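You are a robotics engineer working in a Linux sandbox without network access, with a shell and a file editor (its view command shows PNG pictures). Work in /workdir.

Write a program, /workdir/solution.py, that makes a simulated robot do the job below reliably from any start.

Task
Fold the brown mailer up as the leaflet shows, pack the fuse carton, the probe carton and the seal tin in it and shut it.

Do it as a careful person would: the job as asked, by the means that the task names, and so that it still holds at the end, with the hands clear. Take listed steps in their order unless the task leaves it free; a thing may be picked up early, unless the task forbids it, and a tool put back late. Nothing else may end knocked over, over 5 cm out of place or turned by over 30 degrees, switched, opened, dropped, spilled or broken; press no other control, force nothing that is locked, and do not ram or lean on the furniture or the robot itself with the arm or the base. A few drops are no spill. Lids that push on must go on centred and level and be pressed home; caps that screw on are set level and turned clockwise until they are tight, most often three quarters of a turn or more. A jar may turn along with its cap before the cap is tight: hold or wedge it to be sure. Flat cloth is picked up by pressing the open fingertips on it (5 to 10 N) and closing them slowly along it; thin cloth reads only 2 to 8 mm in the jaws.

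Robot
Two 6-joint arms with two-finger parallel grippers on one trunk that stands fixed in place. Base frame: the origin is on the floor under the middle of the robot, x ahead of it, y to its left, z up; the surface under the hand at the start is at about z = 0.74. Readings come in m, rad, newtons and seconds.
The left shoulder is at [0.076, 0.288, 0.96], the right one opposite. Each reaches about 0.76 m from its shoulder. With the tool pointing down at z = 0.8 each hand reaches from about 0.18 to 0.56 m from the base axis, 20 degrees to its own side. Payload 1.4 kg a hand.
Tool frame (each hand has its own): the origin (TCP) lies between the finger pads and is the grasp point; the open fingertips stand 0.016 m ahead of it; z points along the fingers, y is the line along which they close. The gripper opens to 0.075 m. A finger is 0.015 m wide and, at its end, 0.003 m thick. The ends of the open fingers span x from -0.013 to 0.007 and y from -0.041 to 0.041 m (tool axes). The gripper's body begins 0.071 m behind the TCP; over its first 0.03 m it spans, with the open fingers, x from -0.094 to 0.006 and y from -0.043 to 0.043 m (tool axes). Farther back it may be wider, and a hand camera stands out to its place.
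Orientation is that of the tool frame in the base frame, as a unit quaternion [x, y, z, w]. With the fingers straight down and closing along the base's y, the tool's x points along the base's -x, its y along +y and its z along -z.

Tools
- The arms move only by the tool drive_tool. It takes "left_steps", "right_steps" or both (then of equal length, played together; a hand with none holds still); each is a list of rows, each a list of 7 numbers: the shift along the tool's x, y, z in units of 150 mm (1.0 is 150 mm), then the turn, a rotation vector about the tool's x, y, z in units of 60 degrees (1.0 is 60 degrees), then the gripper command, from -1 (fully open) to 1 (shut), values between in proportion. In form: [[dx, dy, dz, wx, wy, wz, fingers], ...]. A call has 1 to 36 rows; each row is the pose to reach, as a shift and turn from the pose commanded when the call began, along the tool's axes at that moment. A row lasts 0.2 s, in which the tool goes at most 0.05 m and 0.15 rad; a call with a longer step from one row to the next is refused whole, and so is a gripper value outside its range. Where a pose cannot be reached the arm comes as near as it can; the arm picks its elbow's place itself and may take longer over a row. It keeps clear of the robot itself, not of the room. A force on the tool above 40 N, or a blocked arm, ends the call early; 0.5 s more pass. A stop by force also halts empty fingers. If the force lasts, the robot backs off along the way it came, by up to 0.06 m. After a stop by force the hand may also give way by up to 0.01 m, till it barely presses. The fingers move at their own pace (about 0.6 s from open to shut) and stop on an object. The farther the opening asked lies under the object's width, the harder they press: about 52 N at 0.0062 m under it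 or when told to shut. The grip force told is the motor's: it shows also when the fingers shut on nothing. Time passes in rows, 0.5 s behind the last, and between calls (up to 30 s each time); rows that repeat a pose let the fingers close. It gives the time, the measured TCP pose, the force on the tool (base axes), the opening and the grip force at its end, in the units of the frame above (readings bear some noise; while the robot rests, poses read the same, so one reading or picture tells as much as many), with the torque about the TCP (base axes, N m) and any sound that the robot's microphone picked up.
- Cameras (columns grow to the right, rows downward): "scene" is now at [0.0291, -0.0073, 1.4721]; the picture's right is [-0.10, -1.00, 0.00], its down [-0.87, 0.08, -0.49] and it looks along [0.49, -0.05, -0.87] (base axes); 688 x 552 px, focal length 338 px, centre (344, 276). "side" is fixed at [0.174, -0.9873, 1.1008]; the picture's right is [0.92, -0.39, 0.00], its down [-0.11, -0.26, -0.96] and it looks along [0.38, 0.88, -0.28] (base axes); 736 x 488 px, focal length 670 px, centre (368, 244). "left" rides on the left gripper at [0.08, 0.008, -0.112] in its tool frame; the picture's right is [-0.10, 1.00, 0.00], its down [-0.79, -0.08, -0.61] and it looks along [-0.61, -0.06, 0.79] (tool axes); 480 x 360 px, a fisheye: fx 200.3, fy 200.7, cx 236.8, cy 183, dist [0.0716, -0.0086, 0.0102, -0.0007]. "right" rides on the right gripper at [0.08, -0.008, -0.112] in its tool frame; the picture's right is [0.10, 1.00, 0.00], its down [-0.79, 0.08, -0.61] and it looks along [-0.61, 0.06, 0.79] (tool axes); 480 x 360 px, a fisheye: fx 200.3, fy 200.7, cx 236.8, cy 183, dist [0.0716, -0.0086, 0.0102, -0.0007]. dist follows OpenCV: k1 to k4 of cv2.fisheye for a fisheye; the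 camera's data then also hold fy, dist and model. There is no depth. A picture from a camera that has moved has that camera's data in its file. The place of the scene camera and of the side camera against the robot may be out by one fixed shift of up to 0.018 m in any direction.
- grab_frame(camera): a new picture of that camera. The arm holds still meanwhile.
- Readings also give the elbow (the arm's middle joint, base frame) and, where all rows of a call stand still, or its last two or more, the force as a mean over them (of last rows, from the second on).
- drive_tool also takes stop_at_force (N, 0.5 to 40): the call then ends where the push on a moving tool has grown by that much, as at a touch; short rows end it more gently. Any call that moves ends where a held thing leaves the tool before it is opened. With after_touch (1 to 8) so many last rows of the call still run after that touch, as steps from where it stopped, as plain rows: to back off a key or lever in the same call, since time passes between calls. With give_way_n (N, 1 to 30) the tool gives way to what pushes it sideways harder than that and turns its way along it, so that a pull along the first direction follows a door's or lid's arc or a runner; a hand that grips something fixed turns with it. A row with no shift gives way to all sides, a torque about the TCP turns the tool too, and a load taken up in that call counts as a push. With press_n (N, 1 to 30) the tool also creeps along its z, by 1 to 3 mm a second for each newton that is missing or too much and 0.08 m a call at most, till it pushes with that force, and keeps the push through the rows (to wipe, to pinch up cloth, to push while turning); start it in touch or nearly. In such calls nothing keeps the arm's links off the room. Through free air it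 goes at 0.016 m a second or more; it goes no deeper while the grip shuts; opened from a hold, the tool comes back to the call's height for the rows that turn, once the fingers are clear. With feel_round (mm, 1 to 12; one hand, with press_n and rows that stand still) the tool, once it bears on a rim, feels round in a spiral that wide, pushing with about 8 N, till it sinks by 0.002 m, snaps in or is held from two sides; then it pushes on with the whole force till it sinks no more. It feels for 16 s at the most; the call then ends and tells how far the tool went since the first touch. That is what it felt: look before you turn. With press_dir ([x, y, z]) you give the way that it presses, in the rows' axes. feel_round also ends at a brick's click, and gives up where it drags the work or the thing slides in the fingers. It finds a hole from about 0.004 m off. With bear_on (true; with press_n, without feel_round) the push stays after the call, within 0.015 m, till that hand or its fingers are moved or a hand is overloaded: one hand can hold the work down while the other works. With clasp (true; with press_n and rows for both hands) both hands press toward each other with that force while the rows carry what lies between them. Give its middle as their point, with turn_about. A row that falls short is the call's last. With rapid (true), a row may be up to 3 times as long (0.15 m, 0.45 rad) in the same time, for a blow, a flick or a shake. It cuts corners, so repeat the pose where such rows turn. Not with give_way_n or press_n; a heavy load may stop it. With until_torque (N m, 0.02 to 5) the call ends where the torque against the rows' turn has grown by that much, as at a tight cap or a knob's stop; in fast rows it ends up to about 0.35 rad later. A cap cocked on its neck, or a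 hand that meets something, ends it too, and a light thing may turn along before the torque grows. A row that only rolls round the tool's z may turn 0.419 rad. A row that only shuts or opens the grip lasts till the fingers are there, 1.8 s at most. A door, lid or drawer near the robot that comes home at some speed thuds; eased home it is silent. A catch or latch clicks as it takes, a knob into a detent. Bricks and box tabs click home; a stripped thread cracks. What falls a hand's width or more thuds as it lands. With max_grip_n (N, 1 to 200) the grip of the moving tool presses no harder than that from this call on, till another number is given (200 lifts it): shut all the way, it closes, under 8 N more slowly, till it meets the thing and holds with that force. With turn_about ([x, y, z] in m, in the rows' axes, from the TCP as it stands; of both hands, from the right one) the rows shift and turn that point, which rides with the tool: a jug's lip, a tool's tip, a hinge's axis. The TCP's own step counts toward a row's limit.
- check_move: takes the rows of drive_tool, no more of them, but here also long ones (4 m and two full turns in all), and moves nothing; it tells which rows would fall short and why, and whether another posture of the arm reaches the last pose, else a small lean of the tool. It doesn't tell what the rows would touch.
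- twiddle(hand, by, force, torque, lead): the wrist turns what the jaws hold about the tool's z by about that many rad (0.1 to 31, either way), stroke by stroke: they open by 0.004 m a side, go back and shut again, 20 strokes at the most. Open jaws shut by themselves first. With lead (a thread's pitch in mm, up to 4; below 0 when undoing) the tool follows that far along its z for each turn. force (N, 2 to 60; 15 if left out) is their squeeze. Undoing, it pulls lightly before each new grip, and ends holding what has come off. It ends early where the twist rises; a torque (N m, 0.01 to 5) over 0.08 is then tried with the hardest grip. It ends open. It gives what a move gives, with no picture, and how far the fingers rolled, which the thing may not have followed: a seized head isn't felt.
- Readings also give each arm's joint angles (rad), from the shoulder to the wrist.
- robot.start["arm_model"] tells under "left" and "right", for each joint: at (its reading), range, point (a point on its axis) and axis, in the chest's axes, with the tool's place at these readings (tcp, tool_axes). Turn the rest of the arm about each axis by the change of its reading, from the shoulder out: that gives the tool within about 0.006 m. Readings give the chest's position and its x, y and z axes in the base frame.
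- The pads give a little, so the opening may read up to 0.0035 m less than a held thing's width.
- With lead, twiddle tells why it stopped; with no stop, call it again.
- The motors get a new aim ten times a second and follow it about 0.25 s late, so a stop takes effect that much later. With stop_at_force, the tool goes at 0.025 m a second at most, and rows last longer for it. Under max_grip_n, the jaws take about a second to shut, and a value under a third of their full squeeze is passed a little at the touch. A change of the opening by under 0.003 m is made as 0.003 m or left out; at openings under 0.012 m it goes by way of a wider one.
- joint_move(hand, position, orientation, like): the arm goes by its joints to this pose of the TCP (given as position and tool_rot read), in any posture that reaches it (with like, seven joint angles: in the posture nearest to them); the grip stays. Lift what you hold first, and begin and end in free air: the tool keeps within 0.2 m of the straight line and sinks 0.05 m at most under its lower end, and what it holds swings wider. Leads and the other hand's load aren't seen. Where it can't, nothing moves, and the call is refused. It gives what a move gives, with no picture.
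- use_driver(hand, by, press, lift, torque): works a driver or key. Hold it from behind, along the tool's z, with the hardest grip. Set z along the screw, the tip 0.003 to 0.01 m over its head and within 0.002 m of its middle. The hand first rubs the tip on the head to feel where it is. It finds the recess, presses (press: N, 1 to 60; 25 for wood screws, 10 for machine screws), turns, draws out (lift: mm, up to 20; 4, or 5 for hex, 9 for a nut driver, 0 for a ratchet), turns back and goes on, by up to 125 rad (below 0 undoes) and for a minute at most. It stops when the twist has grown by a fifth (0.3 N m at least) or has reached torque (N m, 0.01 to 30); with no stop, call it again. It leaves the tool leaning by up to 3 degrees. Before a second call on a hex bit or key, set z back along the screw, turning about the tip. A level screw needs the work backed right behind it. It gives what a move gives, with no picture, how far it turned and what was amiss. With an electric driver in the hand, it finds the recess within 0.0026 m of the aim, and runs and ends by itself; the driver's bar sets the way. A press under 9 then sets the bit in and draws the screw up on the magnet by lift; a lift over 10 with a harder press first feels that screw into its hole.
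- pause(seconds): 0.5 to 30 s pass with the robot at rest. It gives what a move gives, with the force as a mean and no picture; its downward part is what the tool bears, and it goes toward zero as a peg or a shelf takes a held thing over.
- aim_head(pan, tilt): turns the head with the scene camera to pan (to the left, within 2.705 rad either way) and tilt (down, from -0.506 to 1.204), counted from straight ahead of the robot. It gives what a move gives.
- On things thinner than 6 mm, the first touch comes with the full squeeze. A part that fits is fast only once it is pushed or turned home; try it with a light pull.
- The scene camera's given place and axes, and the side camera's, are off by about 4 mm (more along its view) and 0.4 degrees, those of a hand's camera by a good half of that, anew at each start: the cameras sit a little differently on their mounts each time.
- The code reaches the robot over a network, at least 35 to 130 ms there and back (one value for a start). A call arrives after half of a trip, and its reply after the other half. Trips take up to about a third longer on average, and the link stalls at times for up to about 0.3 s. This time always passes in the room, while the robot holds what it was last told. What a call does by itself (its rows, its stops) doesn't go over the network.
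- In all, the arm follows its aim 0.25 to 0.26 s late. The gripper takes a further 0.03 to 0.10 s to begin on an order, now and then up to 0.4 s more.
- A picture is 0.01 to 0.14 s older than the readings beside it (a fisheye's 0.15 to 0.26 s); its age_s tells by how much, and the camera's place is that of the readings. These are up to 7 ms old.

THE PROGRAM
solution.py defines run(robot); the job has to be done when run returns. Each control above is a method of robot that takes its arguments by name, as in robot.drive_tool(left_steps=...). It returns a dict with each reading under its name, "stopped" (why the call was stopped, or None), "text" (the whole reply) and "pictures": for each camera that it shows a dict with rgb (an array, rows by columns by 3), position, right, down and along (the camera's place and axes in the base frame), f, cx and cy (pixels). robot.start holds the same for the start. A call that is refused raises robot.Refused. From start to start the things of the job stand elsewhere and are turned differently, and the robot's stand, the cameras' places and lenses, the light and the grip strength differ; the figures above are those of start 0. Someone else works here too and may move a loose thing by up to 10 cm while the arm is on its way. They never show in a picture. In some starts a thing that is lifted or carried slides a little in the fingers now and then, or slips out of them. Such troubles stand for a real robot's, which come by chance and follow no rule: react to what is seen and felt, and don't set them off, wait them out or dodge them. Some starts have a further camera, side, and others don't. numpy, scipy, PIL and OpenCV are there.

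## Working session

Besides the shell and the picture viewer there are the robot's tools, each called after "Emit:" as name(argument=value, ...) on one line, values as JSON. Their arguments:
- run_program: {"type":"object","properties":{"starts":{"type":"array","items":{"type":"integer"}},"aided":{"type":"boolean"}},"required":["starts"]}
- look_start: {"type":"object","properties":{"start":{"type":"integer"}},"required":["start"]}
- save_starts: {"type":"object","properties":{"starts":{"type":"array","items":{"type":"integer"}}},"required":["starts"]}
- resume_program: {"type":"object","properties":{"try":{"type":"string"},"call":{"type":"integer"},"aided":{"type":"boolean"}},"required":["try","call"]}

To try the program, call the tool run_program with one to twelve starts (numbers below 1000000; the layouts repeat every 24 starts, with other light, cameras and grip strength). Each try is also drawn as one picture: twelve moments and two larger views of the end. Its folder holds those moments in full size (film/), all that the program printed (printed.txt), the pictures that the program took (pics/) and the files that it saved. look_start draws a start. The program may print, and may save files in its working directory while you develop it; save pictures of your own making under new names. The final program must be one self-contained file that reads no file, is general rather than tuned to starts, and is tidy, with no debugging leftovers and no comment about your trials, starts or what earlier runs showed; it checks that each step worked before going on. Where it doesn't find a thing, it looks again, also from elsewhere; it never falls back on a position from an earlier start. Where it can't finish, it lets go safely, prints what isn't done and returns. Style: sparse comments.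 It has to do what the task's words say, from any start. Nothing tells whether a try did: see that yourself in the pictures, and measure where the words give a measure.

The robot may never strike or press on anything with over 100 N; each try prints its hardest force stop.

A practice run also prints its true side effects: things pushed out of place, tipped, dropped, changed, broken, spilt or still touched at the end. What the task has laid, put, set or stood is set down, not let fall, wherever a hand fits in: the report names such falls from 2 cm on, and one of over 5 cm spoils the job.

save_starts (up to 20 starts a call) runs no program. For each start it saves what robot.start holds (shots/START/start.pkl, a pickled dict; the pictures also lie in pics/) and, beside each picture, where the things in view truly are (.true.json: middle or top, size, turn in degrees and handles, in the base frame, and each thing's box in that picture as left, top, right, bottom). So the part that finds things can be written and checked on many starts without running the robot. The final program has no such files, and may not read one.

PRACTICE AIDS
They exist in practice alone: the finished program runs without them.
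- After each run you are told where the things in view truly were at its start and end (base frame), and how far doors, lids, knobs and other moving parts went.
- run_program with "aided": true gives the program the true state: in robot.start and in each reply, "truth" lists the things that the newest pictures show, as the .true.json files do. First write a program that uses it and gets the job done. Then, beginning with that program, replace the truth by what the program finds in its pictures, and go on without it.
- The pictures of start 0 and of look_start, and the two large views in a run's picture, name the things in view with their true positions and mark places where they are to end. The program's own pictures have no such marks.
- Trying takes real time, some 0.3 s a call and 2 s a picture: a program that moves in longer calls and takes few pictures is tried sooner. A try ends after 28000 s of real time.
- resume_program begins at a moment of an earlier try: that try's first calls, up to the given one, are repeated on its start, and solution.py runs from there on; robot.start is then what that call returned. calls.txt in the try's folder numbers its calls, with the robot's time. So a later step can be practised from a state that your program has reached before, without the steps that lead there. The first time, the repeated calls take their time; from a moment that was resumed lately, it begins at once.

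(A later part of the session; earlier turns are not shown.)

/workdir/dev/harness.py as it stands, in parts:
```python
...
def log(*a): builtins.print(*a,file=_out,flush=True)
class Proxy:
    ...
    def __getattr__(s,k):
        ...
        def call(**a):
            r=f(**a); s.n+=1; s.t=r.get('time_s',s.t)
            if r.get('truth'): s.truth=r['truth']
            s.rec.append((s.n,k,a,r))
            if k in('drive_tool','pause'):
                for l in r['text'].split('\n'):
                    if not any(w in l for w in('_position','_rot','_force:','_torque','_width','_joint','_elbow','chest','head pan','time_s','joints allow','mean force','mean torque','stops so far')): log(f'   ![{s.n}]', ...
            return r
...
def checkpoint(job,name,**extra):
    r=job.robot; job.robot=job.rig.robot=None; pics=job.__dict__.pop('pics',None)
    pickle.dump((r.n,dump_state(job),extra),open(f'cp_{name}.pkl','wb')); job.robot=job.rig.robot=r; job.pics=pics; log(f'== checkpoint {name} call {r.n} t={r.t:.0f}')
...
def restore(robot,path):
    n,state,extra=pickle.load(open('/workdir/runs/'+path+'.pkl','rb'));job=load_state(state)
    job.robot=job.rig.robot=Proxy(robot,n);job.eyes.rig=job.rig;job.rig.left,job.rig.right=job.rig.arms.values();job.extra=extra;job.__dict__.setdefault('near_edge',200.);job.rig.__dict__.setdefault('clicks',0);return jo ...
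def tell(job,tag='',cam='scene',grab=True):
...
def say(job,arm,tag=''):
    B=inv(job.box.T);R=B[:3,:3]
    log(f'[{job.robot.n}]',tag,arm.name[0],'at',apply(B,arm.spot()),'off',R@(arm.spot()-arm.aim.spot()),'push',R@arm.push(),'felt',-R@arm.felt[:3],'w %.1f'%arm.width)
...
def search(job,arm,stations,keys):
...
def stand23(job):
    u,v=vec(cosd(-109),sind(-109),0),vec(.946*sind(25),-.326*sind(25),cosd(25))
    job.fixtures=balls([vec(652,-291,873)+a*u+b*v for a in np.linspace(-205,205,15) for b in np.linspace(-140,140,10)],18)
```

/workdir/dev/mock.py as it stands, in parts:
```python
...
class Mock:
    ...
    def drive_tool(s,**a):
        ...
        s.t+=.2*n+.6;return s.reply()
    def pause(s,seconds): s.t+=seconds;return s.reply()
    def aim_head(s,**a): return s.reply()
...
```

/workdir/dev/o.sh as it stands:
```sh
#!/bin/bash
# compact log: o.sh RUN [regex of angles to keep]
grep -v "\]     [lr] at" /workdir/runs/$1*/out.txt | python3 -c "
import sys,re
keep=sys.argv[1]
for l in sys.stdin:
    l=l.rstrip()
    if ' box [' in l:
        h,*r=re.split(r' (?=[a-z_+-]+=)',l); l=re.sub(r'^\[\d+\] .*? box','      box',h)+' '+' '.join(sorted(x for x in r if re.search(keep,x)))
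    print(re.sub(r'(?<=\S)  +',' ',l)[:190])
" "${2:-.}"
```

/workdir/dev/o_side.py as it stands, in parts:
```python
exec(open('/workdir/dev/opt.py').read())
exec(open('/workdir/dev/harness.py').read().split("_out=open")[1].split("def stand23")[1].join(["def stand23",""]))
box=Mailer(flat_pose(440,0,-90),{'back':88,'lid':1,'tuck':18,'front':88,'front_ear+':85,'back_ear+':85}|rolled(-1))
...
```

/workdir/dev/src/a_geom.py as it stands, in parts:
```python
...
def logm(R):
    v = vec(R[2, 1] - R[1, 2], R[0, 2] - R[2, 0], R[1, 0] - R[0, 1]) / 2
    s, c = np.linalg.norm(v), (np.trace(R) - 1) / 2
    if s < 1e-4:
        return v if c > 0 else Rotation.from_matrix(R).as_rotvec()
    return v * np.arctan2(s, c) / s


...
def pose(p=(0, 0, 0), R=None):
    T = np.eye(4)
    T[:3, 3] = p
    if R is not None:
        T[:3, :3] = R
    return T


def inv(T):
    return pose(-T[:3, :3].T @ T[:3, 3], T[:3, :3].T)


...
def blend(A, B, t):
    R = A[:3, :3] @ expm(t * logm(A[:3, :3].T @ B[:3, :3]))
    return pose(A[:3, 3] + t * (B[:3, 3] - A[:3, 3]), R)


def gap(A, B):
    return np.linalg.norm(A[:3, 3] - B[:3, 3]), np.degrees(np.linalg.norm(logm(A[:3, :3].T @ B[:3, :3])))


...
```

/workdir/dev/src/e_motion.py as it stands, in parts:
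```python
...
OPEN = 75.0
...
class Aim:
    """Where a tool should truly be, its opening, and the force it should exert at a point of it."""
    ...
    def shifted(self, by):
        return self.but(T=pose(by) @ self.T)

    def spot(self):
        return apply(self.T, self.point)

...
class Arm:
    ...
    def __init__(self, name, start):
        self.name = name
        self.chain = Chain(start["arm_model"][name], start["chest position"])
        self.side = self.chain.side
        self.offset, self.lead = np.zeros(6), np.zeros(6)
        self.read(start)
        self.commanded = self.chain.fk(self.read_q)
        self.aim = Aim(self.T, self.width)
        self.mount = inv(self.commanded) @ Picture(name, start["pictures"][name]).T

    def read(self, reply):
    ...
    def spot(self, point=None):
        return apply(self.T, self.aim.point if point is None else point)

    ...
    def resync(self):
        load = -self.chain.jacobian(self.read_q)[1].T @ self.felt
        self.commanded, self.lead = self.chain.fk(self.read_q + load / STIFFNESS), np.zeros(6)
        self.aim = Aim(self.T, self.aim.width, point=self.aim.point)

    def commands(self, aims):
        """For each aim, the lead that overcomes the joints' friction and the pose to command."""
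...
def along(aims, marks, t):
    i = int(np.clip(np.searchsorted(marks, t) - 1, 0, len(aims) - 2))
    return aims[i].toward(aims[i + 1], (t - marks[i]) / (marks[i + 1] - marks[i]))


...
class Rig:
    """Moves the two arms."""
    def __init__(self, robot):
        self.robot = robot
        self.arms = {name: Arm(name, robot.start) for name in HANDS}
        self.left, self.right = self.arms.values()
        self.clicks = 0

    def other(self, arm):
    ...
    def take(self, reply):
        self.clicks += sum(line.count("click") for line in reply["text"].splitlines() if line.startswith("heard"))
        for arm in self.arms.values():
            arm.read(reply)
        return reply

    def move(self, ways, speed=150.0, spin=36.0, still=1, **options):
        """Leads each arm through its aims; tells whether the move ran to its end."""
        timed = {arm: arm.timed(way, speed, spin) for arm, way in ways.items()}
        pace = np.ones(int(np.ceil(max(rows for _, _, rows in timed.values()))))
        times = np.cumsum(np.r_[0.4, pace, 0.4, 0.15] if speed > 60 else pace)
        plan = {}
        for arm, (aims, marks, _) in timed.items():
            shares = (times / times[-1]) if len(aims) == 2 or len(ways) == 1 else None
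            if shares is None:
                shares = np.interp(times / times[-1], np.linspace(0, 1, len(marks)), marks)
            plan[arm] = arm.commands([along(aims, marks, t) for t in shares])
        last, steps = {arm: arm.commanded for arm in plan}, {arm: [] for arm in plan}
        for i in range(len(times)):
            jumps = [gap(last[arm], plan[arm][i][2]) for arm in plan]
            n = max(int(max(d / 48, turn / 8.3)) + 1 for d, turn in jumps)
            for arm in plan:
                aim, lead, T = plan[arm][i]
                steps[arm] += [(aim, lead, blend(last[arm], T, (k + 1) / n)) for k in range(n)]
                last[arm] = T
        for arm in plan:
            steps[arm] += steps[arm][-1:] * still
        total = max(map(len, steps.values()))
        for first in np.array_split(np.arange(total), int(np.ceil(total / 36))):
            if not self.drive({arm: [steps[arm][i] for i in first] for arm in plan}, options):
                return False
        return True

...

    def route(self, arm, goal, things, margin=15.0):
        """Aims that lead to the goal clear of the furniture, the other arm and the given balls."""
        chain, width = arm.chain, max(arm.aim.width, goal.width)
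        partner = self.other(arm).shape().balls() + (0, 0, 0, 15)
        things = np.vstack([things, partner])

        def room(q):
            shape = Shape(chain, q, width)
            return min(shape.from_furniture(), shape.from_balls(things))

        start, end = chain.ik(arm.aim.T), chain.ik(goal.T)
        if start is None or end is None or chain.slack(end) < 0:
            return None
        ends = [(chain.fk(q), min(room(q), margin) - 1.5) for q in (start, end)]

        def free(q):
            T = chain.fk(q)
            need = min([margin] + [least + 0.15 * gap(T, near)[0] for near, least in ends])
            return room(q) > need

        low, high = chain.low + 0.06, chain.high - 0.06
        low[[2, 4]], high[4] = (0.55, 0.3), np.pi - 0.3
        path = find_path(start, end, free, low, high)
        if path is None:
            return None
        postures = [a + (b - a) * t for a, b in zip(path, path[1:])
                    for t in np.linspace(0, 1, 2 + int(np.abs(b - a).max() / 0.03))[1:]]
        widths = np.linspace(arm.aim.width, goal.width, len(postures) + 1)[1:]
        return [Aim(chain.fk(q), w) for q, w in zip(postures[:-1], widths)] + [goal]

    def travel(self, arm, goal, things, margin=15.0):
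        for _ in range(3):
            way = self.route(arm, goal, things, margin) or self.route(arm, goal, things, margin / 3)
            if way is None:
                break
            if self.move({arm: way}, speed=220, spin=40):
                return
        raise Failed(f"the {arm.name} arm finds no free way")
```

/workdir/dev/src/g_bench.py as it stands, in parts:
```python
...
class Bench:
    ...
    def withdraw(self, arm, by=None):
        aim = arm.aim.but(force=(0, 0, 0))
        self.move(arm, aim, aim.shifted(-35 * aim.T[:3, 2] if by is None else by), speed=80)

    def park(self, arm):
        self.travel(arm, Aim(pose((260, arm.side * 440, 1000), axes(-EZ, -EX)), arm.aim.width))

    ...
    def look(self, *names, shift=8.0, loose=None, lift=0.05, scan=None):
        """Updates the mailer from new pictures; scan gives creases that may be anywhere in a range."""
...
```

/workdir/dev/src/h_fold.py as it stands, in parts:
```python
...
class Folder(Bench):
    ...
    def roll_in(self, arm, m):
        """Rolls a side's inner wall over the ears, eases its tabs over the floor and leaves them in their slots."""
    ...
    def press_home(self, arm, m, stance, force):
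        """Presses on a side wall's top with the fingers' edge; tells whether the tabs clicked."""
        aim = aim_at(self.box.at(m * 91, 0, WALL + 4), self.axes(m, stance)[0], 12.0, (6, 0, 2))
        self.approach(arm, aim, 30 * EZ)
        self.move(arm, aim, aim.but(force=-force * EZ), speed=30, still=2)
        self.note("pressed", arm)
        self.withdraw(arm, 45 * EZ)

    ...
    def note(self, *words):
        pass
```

```bash
cd /workdir/dev
python3 - <<'E'
s=open('src/e_motion.py').read()
a=s.index("    def move(self, ways");b=s.index("    def route(")
s=s[:a]+'''    def move(self, ways, speed=150.0, spin=36.0, still=1, resume=2, **options):
        """Leads each arm through its aims; tells whether the move ran to its end."""
        timed = {arm: arm.timed(way, speed, spin) for arm, way in ways.items()}
        pace = np.ones(int(np.ceil(max(rows for _, _, rows in timed.values()))))
        times = np.cumsum(np.r_[0.4, pace, 0.4, 0.15] if speed > 60 else pace)
        plan = {}
        for arm, (aims, marks, _) in timed.items():
            shares = times / times[-1]
            if len(aims) > 2 and len(ways) > 1:
                shares = np.interp(shares, np.linspace(0, 1, len(marks)), marks)
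            plan[arm] = arm.commands([along(aims, marks, t) for t in shares])
            plan[arm] += plan[arm][-1:] * still
        return self.play(plan, resume, options)

    def play(self, plan, resume, options):
        """Sends planned commands, and takes them up again where card that left the jaws has ended a call."""
        last, steps = {arm: arm.commanded for arm in plan}, {arm: [] for arm in plan}
        for row in zip(*plan.values()):
            jumps = [gap(last[arm], T) for arm, (_, _, T) in zip(plan, row)]
            n = max(int(max(d / 48, turn / 8.3)) + 1 for d, turn in jumps)
            for arm, (aim, lead, T) in zip(plan, row):
                steps[arm] += [(aim, lead, blend(last[arm], T, (k + 1) / n)) for k in range(n)]
                last[arm] = T
        total = max(map(len, steps.values()))
        for part in np.array_split(np.arange(total), int(np.ceil(total / 36))):
            text = self.drive({arm: [steps[arm][i] for i in part] for arm in plan}, options)
            if text is None:
                continue
            self.recover(plan)
            slipped = re.search(r"stopped in row (\\d+).*held thing", text)
            if not (slipped and resume):
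                return False
            first = part[0] + min(max(int(slipped[1]) - 2, 0), len(part) - 1)
            return self.play({arm: own[first:] for arm, own in steps.items()}, resume - 1, options)
        return True

    def drive(self, steps, options):
        """One call of the arms; gives the reply's text if it fell short."""
        rows = {}
        for arm, own in steps.items():
            relative = [(inv(arm.commanded) @ T, aim.width) for aim, _, T in own]
            rows[arm.name + "_steps"] = [
                [*map(float, T[:3, 3] / 150), *map(float, logm(T[:3, :3]) * 3 / np.pi),
                 float(np.clip(1 - 2 * width / OPEN, -1, 1))] for T, width in relative]
            arm.aim, arm.lead, arm.commanded = own[-1]
        reply = self.take(self.robot.drive_tool(**rows, **options))
        return reply["text"] if reply["stopped"] or "out of reach" in reply["text"] else None

    def recover(self, moving):
        """A call that falls short resets both arms' commands, so a hand that was pressing has to press anew."""
        self.take(self.robot.pause(seconds=0.8))
        for arm in self.arms.values():
            aim = arm.aim
            arm.resync()
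            if arm not in moving and np.linalg.norm(aim.force) > 1 and not self.recovering:
                self.recovering = True
                self.move({arm: [aim.shifted((arm.spot() - aim.spot()) * (1, 1, 0))]}, speed=40)
                self.recovering = False

    def settle(self, arm):
        """Makes the robot's commanded pose exactly the one that is kept here, in free air."""
        turn = Rotation.from_matrix(arm.commanded[:3, :3]).as_quat()
        try:
            self.take(self.robot.joint_move(hand=arm.name, position=(arm.commanded[:3, 3] / 1000).tolist(),
                                            orientation=turn.tolist(), like=np.insert(arm.read_q, 2, 0).tolist()))
            arm.unsure = False
        except self.robot.Refused:
            pass

'''+s[b:]
s=s.replace('''            if self.move({arm: way}, speed=220, spin=40):
                return
''','''            if self.move({arm: way}, speed=220, spin=40):
                if arm.unsure:
                    self.settle(arm)
                return
''').replace("        self.clicks = 0\n","        self.clicks, self.recovering = 0, False\n")
s=s.replace('''        self.aim = Aim(self.T, self.aim.width, point=self.aim.point)
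''','''        self.aim, self.unsure = Aim(self.T, self.aim.width, point=self.aim.point), True
''').replace("        self.aim = Aim(self.T, self.width)\n","        self.aim, self.unsure = Aim(self.T, self.width), False\n")
open('src/e_motion.py','w').write(s)
s=open('src/a_geom.py').read()
open('src/a_geom.py','w').write("import re\n"+s)
s=open('harness.py').read()
s=s.replace("job.rig.__dict__.setdefault('clicks',0);","job.rig.__dict__.setdefault('clicks',0);job.rig.recovering=False;[a.__dict__.setdefault('unsure',False) for a in job.rig.arms.values()];")
s=s.replace("if k in('drive_tool','pause'):","if k in('drive_tool','pause','joint_move'):")
open('harness.py','w').write(s)
s=open('mock.py').read()
s=s.replace("    def pause(s,seconds)","    def joint_move(s,hand,position,orientation,like): s.T[hand]=pose(np.array(position)*1000,Rotation.from_quat(orientation).as_matrix());return s.reply()\n    def pause(s,seconds)")
open('mock.py','w').write(s)
E
cd ..; cat > solution.py <<'E'
exec(open('/workdir/dev/harness.py').read())
def run(robot):
    job=restore(robot,'040_start23/cp_broken'); rig=job.rig; L,R=rig.left,rig.right; stand23(job)
    m,arm,t=-1,L,'-'
    job.roll_in(arm,m); job.note('rolled in',arm); L.unsure=R.unsure=True
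    job.look('scene',arm.name,shift=12)
    job.press_home(arm,m,(180,62,0),18); log('clicks',rig.clicks)
    job.withdraw(R); job.park(L); say(job,L,'parked'); job.park(R); say(job,R,'parked'); job.look(loose=dict(lid=3,tuck=4)); checkpoint(job,'tray')
E
cd dev; DOG=200 timeout 220 python3 mock.py 23 | grep -v "\]     [lr] at" | grep -v " box " | cut -c1-150 | tail -8
```

```text
[332] fit  m=0.97 n=144 [441.6   3.4 739.9] -88.3 | true [431, 51, 741] 2.0 
[336] pressed l at [-129.6  -51.9   -3.9] off [-38.6 -51.9 -75.9] push [-0.1 -0.2 -0.1] felt [0. 0. 0.] w 12.0
clicks 0
[340] parked l at [-442.8 -166.9  247.4] off [-1.1 -1.   3.6] push [ 0.1  0.1 -2.1] felt [0. 0. 0.] w 12.0
[342] parked r at [ 439.3 -192.2  244.1] off [ 1.4 -0.5  0. ] push [-0.1  0.4 -0.2] felt [0. 0. 0.] w 0.0
[343] fit  m=0.99 n=200 [440.6   3.2 739.9] -88.3 | true [431, 51, 741] 2.0 lid=-1~1(-0) tuck=22~1(-0)
== checkpoint tray call 343 t=50
 cpu 5.5837883949279785
```

```bash
cd /workdir; cat solution.py; ls runs | tail -5; wc -l dev/src/*
```

```text
exec(open('/workdir/dev/harness.py').read())
def run(robot):
    job=restore(robot,'040_start23/cp_broken'); rig=job.rig; L,R=rig.left,rig.right; stand23(job)
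    m,arm,t=-1,L,'-'
    job.roll_in(arm,m); job.note('rolled in',arm); L.unsure=R.unsure=True
    job.look('scene',arm.name,shift=12)
    job.press_home(arm,m,(180,62,0),18); log('clicks',rig.clicks)
    job.withdraw(R); job.park(L); say(job,L,'parked'); job.park(R); say(job,R,'parked'); job.look(loose=dict(lid=3,tuck=4)); checkpoint(job,'tray')
036_start23
037_start23
038_start23
039_start23
040_start23
  177 dev/src/a_geom.py
  110 dev/src/b_card.py
  126 dev/src/c_body.py
  194 dev/src/d_vision.py
  303 dev/src/e_motion.py
   61 dev/src/f_eyes.py
  217 dev/src/g_bench.py
  279 dev/src/h_fold.py
 1467 total
```

Emit:
resume_program(try="040_start23", call=310, aided=true)

```text
start 23: the program ran to its end; ended at 741 s after 35 calls; force stops 1, the hardest at 40 N; side effects: none; picture: runs/041_start23/film.png
truly, at the start (base frame, m): brown mailer middle [0.431, 0.051, 0.741], turned 2.0 degrees; fuse carton middle [0.232, 0.382, 0.748], turned 14.0 degrees; brown mailer inside top [0.431, 0.055, 0.743], turned 2.0 degrees; probe carton middle [0.26, 0.316, 0.75], turned -177.0 degrees; seal tin middle [0.248, -0.416, 0.748], turned -86.0 degrees; brown mailer left front ear middle [0.311, -0.047, 0.741], turned to -0.0 degrees (shut 90.0, open 0.0); brown mailer left lid wing middle [0.313, 0.237, 0.741], turned to 0.0 degrees (shut 90.0, open 0.0); brown mailer left back ear middle [0.305, 0.141, 0.741], turned to 0.0 degrees (shut 90.0, open 0.0); brown mailer left wall top middle [0.261, 0.046, 0.741], turned to 0.0 degrees (shut 90.0, open 0.0); brown mailer left inner wall middle [0.224, 0.045, 0.741], turned to 0.0 degrees (shut 90.0, open 0.0); brown mailer left outer wall middle [0.298, 0.047, 0.741], turned to 0.0 degrees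 (shut 90.0, open 0.0); brown mailer lid middle [0.425, 0.24, 0.741], turned to -0.0 degrees (shut 90.0, open 0.0); brown mailer front wall middle [0.433, -0.045, 0.741], turned to 0.0 degrees (shut 90.0, open 0.0); brown mailer back wall middle [0.428, 0.146, 0.741], turned to -0.0 degrees (shut 90.0, open 0.0); brown mailer tuck flap middle [0.423, 0.33, 0.741], turned to -0.0 degrees (shut 90.0, open 0.0); brown mailer right lid wing middle [0.538, 0.244, 0.741], turned to 0.0 degrees (shut 90.0, open 0.0)
truly, at the end (base frame, m): brown mailer middle [0.453, -0.012, 0.741], turned -92.0 degrees; fuse carton middle [0.232, 0.382, 0.748], turned 14.0 degrees; brown mailer inside top [0.457, -0.012, 0.743], turned -92.0 degrees; probe carton middle [0.26, 0.316, 0.75], turned -177.0 degrees; seal tin middle [0.248, -0.416, 0.748], turned -86.0 degrees; brown mailer left wall top middle [0.457, 0.14, 0.788], turned to 27.9 degrees (shut 90.0, open 0.0); brown mailer left inner wall middle [0.456, 0.116, 0.813], turned to 71.2 degrees (shut 90.0, open 0.0); brown mailer right lid wing middle [0.516, -0.126, 0.87], turned to 0.0 degrees (shut 90.0, open 0.0); brown mailer right wall top middle [0.45, -0.107, 0.809], turned to 93.5 degrees (shut 90.0, open 0.0); brown mailer left lid wing middle [0.522, 0.099, 0.87], turned to 0.0 degrees (shut 90.0, open 0.0); brown mailer left outer wall middle [0.456, 0.113, 0.763], turned to 39.8 degrees (shut 90.0, open 0.0); brown mailer left front ear middle [0.422, 0.084, 0.774], turned to 90.3 degrees (shut 90.0, open 0.0); brown mailer right outer wall middle [0.45, -0.11, 0.776], turned to 89.6 degrees (shut 90.0, open 0.0)
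truly, parts that move: brown mailer left front ear turns from 90 (shut) to 0 (open) degrees: -0 at the start, -0 to 108.2 on the way, 90.3 at the end; brown mailer left lid wing turns from 90 (shut) to 0 (open) degrees: 0 at the start, 0 to 0 on the way, 0 at the end; brown mailer left back ear turns from 90 (shut) to 0 (open) degrees: 0 at the start, 0 to 90.2 on the way, 84 at the end; brown mailer left wall top turns from 90 (shut) to 0 (open) degrees: 0 at the start, 0 to 76.1 on the way, 27.9 at the end; brown mailer left inner wall turns from 90 (shut) to 0 (open) degrees: 0 at the start, 0 to 121.5 on the way, 71.2 at the end; brown mailer left outer wall turns from 90 (shut) to 0 (open) degrees: 0 at the start, 0 to 90.4 on the way, 39.8 at the end; brown mailer lid turns from 90 (shut) to 0 (open) degrees: -0 at the start, -0.5 to -0 on the way, -0.4 at the end; brown mailer front wall turns from 90 (shut) to 0 (open) degrees: 0 at the start, 0 to 91.1 on the way, 90.8 at the end
```

```bash
cd /workdir; dev/o.sh 041 '(top|inner|outer)-'
```

```text
   stroke left room 12 bend 7 [(42, 45, -90), (85, 34, -90), (112, 36, -90)]
[313] half l at [-50.1 -6.4 64.7] off [-2.7 1.6 2.7] push [ 1.3 0.8 -5. ] felt [ 2.1 1.5 -4.7] w 65.0
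      box [445, 2, 741] -89.0 0 inner-=62 outer-=75 top-=54
   ![315] stopped in row 6 (right hand): the force on the tool passed its limit at 40 N (the readings are from after the stop); the commanded pose is now the measured one
[317] more l at [-57.2 4.5 59.9] off [-0.2 -0.4 -0.1] push [-0. -0.5 -0.7] felt [-0.6 0. -2.1] w 30.2
      box [457, -10, 741] -90.0 0 inner-=97 outer-=88 top-=33
[319] rolled l at [-73.7 0.9 41.8] off [17.1 8.9 11.4] push [-2. -0.3 -0.1] felt [-0.9 -0.2 -1.2] w 17.2
      box [457, -10, 741] -90.0 0 inner-=120 outer-=90 top-=51
[322] tilted 6 to 2 l at [-81.4 7.3 47.2] off [ 1.2 -0.2 -0.2] push [-0.9 -1.6 1. ] felt [-0.6 -2.4 -0.3] w 8.6
      box [457, -10, 741] -90.0 0 inner-=121 outer-=90 top-=59
[324] eased l at [-80.4 6.6 47.1] off [ 2.2 -0.9 -0.3] push [-1.3 -1.9 1.8] felt [-0.5 -1.4 0.1] w 12.8
      box [457, -10, 741] -90.0 0 inner-=118 outer-=90 top-=55
[327] tilted 1 to 17 l at [-79.9 5.5 45.6] off [ 0.9 -0.2 -1.2] push [-0.1 -2. -4.4] felt [ 6.4 1.3 -11.3] w 16.0
      box [457, -10, 741] -90.0 0 inner-=118 outer-=90 top-=62
[331] rolled in l at [-69.7 -35.1 89.9] off [-2.8 -4.7 -2. ] push [0.2 0.8 0.5] felt [-1. -0.3 1.1] w 44.2
      box [457, -10, 741] -90.0 0 inner-=71 outer-=51 top-=28
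[334] fit m=0.72 n=223 [453.2 -14.1 740. ] -88.8 | true [457, -10, 741] -90.0
[338] pressed l at [-91. -2.1 70.7] off [-0. -2.1 -1.3] push [ 0. -0.2 -18.9] felt [ 1.3 0.6 -20.3] w 10.8
      box [457, -10, 741] -90.0 0 inner-=89 outer-=38 top-=35
clicks 0
[342] parked l at [-458.7 -181.4 243.7] off [-0.6 -0.5 -0.1] push [0.1 0.1 0.4] felt [-0.3 -0.5 1.2] w 10.8
[344] parked r at [ 423. -199.7 247.6] off [ 1.2 -0.3 3.7] push [ 0. 0.1 -2.9] felt [-0.5 -2.7 -0.8] w 0.0
[345] fit m=0.78 n=203 [448.9 -11. 740. ] -90.2 | true [453, -12, 741] -92.0 lid=-1~1(nan) tuck=18~2(nan)
== checkpoint tray call 345 t=740
```

```bash
cd /workdir; cat runs/041_start23/out.txt | cut -c1-260 | head -60; cat runs/041_start23/calls.txt | tail -40 | cut -c1-200; cat runs/040_start23/solution.py
```

```text
   stroke left room 12 bend 7 [(42, 45, -90), (85, 34, -90), (112, 36, -90)]
[313] half l at [-50.1  -6.4  64.7] off [-2.7  1.6  2.7] push [ 1.3  0.8 -5. ] felt [ 2.1  1.5 -4.7] w 65.0
[313]     r at [15.8  2.4  4.8] off [1.2 3.1 1.8] push [ -0.6   0.1 -15.8] felt [ -1.5   1.4 -17.3] w 0.0
[314] half box [445, 2, 741] -89.0 0 inner-=62 top-=54 outer-=75 front_ear-=102 back_ear-=88 back=88 inner+=86 front=88 outer+=90 back_ear+=90 top+=94
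   ![315] stopped in row 6 (right hand): the force on the tool passed its limit at 40 N (the readings are from after the stop); the commanded pose is now the measured one
[317] more l at [-57.2   4.5  59.9] off [-0.2 -0.4 -0.1] push [-0.  -0.5 -0.7] felt [-0.6  0.  -2.1] w 30.2
[317]     r at [20.3  5.6  4.8] off [2.6 2.2 1.8] push [ -0.6  -0.  -15.6] felt [ -0.8   1.3 -16.3] w 0.0
[318] more box [457, -10, 741] -90.0 0 top-=33 inner-=97 outer-=88 front_ear-=98 front=91 back_ear-=89 back=88 inner+=86 outer+=90 back_ear+=90 top+=94
[319] rolled l at [-73.7   0.9  41.8] off [17.1  8.9 11.4] push [-2.  -0.3 -0.1] felt [-0.9 -0.2 -1.2] w 17.2
[319]     r at [19.8  5.3  4.8] off [2.1 1.8 1.8] push [ -0.8   0.2 -16.2] felt [ -0.2   0.1 -16.1] w 0.0
[320] rolled box [457, -10, 741] -90.0 0 top-=51 inner-=120 outer-=90 front_ear-=90 back_ear-=90 front=91 back=88 inner+=86 outer+=90 back_ear+=90 top+=94
[322] tilted 6 to 2 l at [-81.4   7.3  47.2] off [ 1.2 -0.2 -0.2] push [-0.9 -1.6  1. ] felt [-0.6 -2.4 -0.3] w 8.6
[322]     r at [19.7  5.1  4.7] off [1.9 1.7 1.7] push [ -0.9   0.3 -16.4] felt [ -0.2   0.5 -16.2] w 0.0
[323] tilted 6 to 2 box [457, -10, 741] -90.0 0 top-=59 inner-=121 outer-=90 front_ear-=90 back_ear-=90 front=91 back=88 inner+=86 outer+=90 back_ear+=90 top+=94
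[324] eased l at [-80.4   6.6  47.1] off [ 2.2 -0.9 -0.3] push [-1.3 -1.9  1.8] felt [-0.5 -1.4  0.1] w 12.8
[324]     r at [19.7  5.1  4.7] off [1.9 1.7 1.7] push [ -0.9   0.3 -16.4] felt [ -0.2   0.3 -15.9] w 0.0
[325] eased box [457, -10, 741] -90.0 0 top-=55 inner-=118 front_ear-=90 outer-=90 front=91 back_ear-=90 back=88 inner+=86 outer+=90 back_ear+=90 top+=94
[327] tilted 1 to 17 l at [-79.9   5.5  45.6] off [ 0.9 -0.2 -1.2] push [-0.1 -2.  -4.4] felt [  6.4   1.3 -11.3] w 16.0
[327]     r at [19.5  4.9  4.6] off [1.7 1.4 1.6] push [ -0.7   0.2 -16.3] felt [ -0.6   0.3 -16.7] w 0.0
[328] tilted 1 to 17 box [457, -10, 741] -90.0 0 inner-=118 top-=62 front_ear-=90 outer-=90 back_ear-=90 front=91 back=88 inner+=86 outer+=90 back_ear+=90 top+=94
[331] rolled in l at [-69.7 -35.1  89.9] off [-2.8 -4.7 -2. ] push [0.2 0.8 0.5] felt [-1.  -0.3  1.1] w 44.2
[331]     r at [19.3  4.7  4.7] off [1.6 1.2 1.7] push [ -0.9   0.4 -16.8] felt [ -0.4   0.8 -16.2] w 0.0
[332] rolled in box [457, -10, 741] -90.0 0 front=91 inner-=71 front_ear-=90 back=88 inner+=86 outer+=90 back_ear+=90 top-=28 top+=94 outer-=51 back_ear-=85
[334] fit  m=0.72 n=223 [453.2 -14.1 740. ] -88.8 | true [457, -10, 741] -90.0 
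[338] pressed l at [-91.   -2.1  70.7] off [-0.  -2.1 -1.3] push [  0.   -0.2 -18.9] felt [  1.3   0.6 -20.3] w 10.8
[338]     r at [ 0.9 -6.5  4.6] off [1.5 1.3 1.6] push [ -1.    0.5 -17.1] felt [  0.1   0.1 -15.7] w 0.0
[339] pressed box [457, -10, 741] -90.0 0 inner-=89 front_ear-=90 front=91 outer-=38 top-=35 back=88 inner+=86 outer+=90 back_ear+=90 top+=94
clicks 0
[342] parked l at [-458.7 -181.4  243.7] off [-0.6 -0.5 -0.1] push [0.1 0.1 0.4] felt [-0.3 -0.5  1.2] w 10.8
[344] parked r at [ 423.  -199.7  247.6] off [ 1.2 -0.3  3.7] push [ 0.   0.1 -2.9] felt [-0.5 -2.7 -0.8] w 0.0
[345] fit  m=0.78 n=203 [448.9 -11.  740. ] -90.2 | true [453, -12, 741] -92.0 lid=-1~1(nan) tuck=18~2(nan)
== checkpoint tray call 345 t=740
306 674.5 s drive_tool
307 674.6 s grab_frame
308 677.8 s drive_tool
309 677.8 s grab_frame
310 677.9 s grab_frame
311 682.9 s drive_tool
312 684.3 s drive_tool
313 688.3 s drive_tool
314 688.4 s grab_frame
315 690.0 s drive_tool
316 691.4 s pause
317 693.5 s drive_tool
318 693.6 s grab_frame
319 696.5 s drive_tool
320 696.6 s grab_frame
321 698.8 s drive_tool
322 700.5 s drive_tool
323 700.6 s grab_frame
324 701.8 s drive_tool
325 701.9 s grab_frame
326 704.2 s drive_tool
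327 706.4 s drive_tool
328 706.5 s grab_frame
329 708.3 s drive_tool
330 710.1 s drive_tool
331 712.3 s drive_tool
332 712.3 s grab_frame
333 712.4 s grab_frame
334 712.5 s grab_frame
335 718.1 s drive_tool
336 718.9 s joint_move
337 720.3 s drive_tool
338 722.9 s drive_tool
339 722.9 s grab_frame
340 726.5 s drive_tool
341 729.7 s drive_tool
342 734.0 s drive_tool
343 739.7 s drive_tool
344 740.5 s joint_move
345 740.6 s grab_frame
exec(open('/workdir/dev/harness.py').read())
def run(robot):
    job=restore(robot,'038_start23/cp_lifted'); rig=job.rig; L,R=rig.left,rig.right; stand23(job)
    m,arm,t=-1,L,'-'
    job.break_top(arm,m)
    job.look('scene',arm.name,loose={'outer'+t:5,'inner'+t:10,'top'+t:10}); checkpoint(job,'broken')
    job.roll_in(arm,m); job.note('rolled in',arm)
    job.press_home(arm,m,(180,62,0),18); log('clicks',rig.clicks)
    job.withdraw(R); job.park(L); job.park(R); job.look(loose=dict(lid=3,tuck=4)); checkpoint(job,'tray')
```

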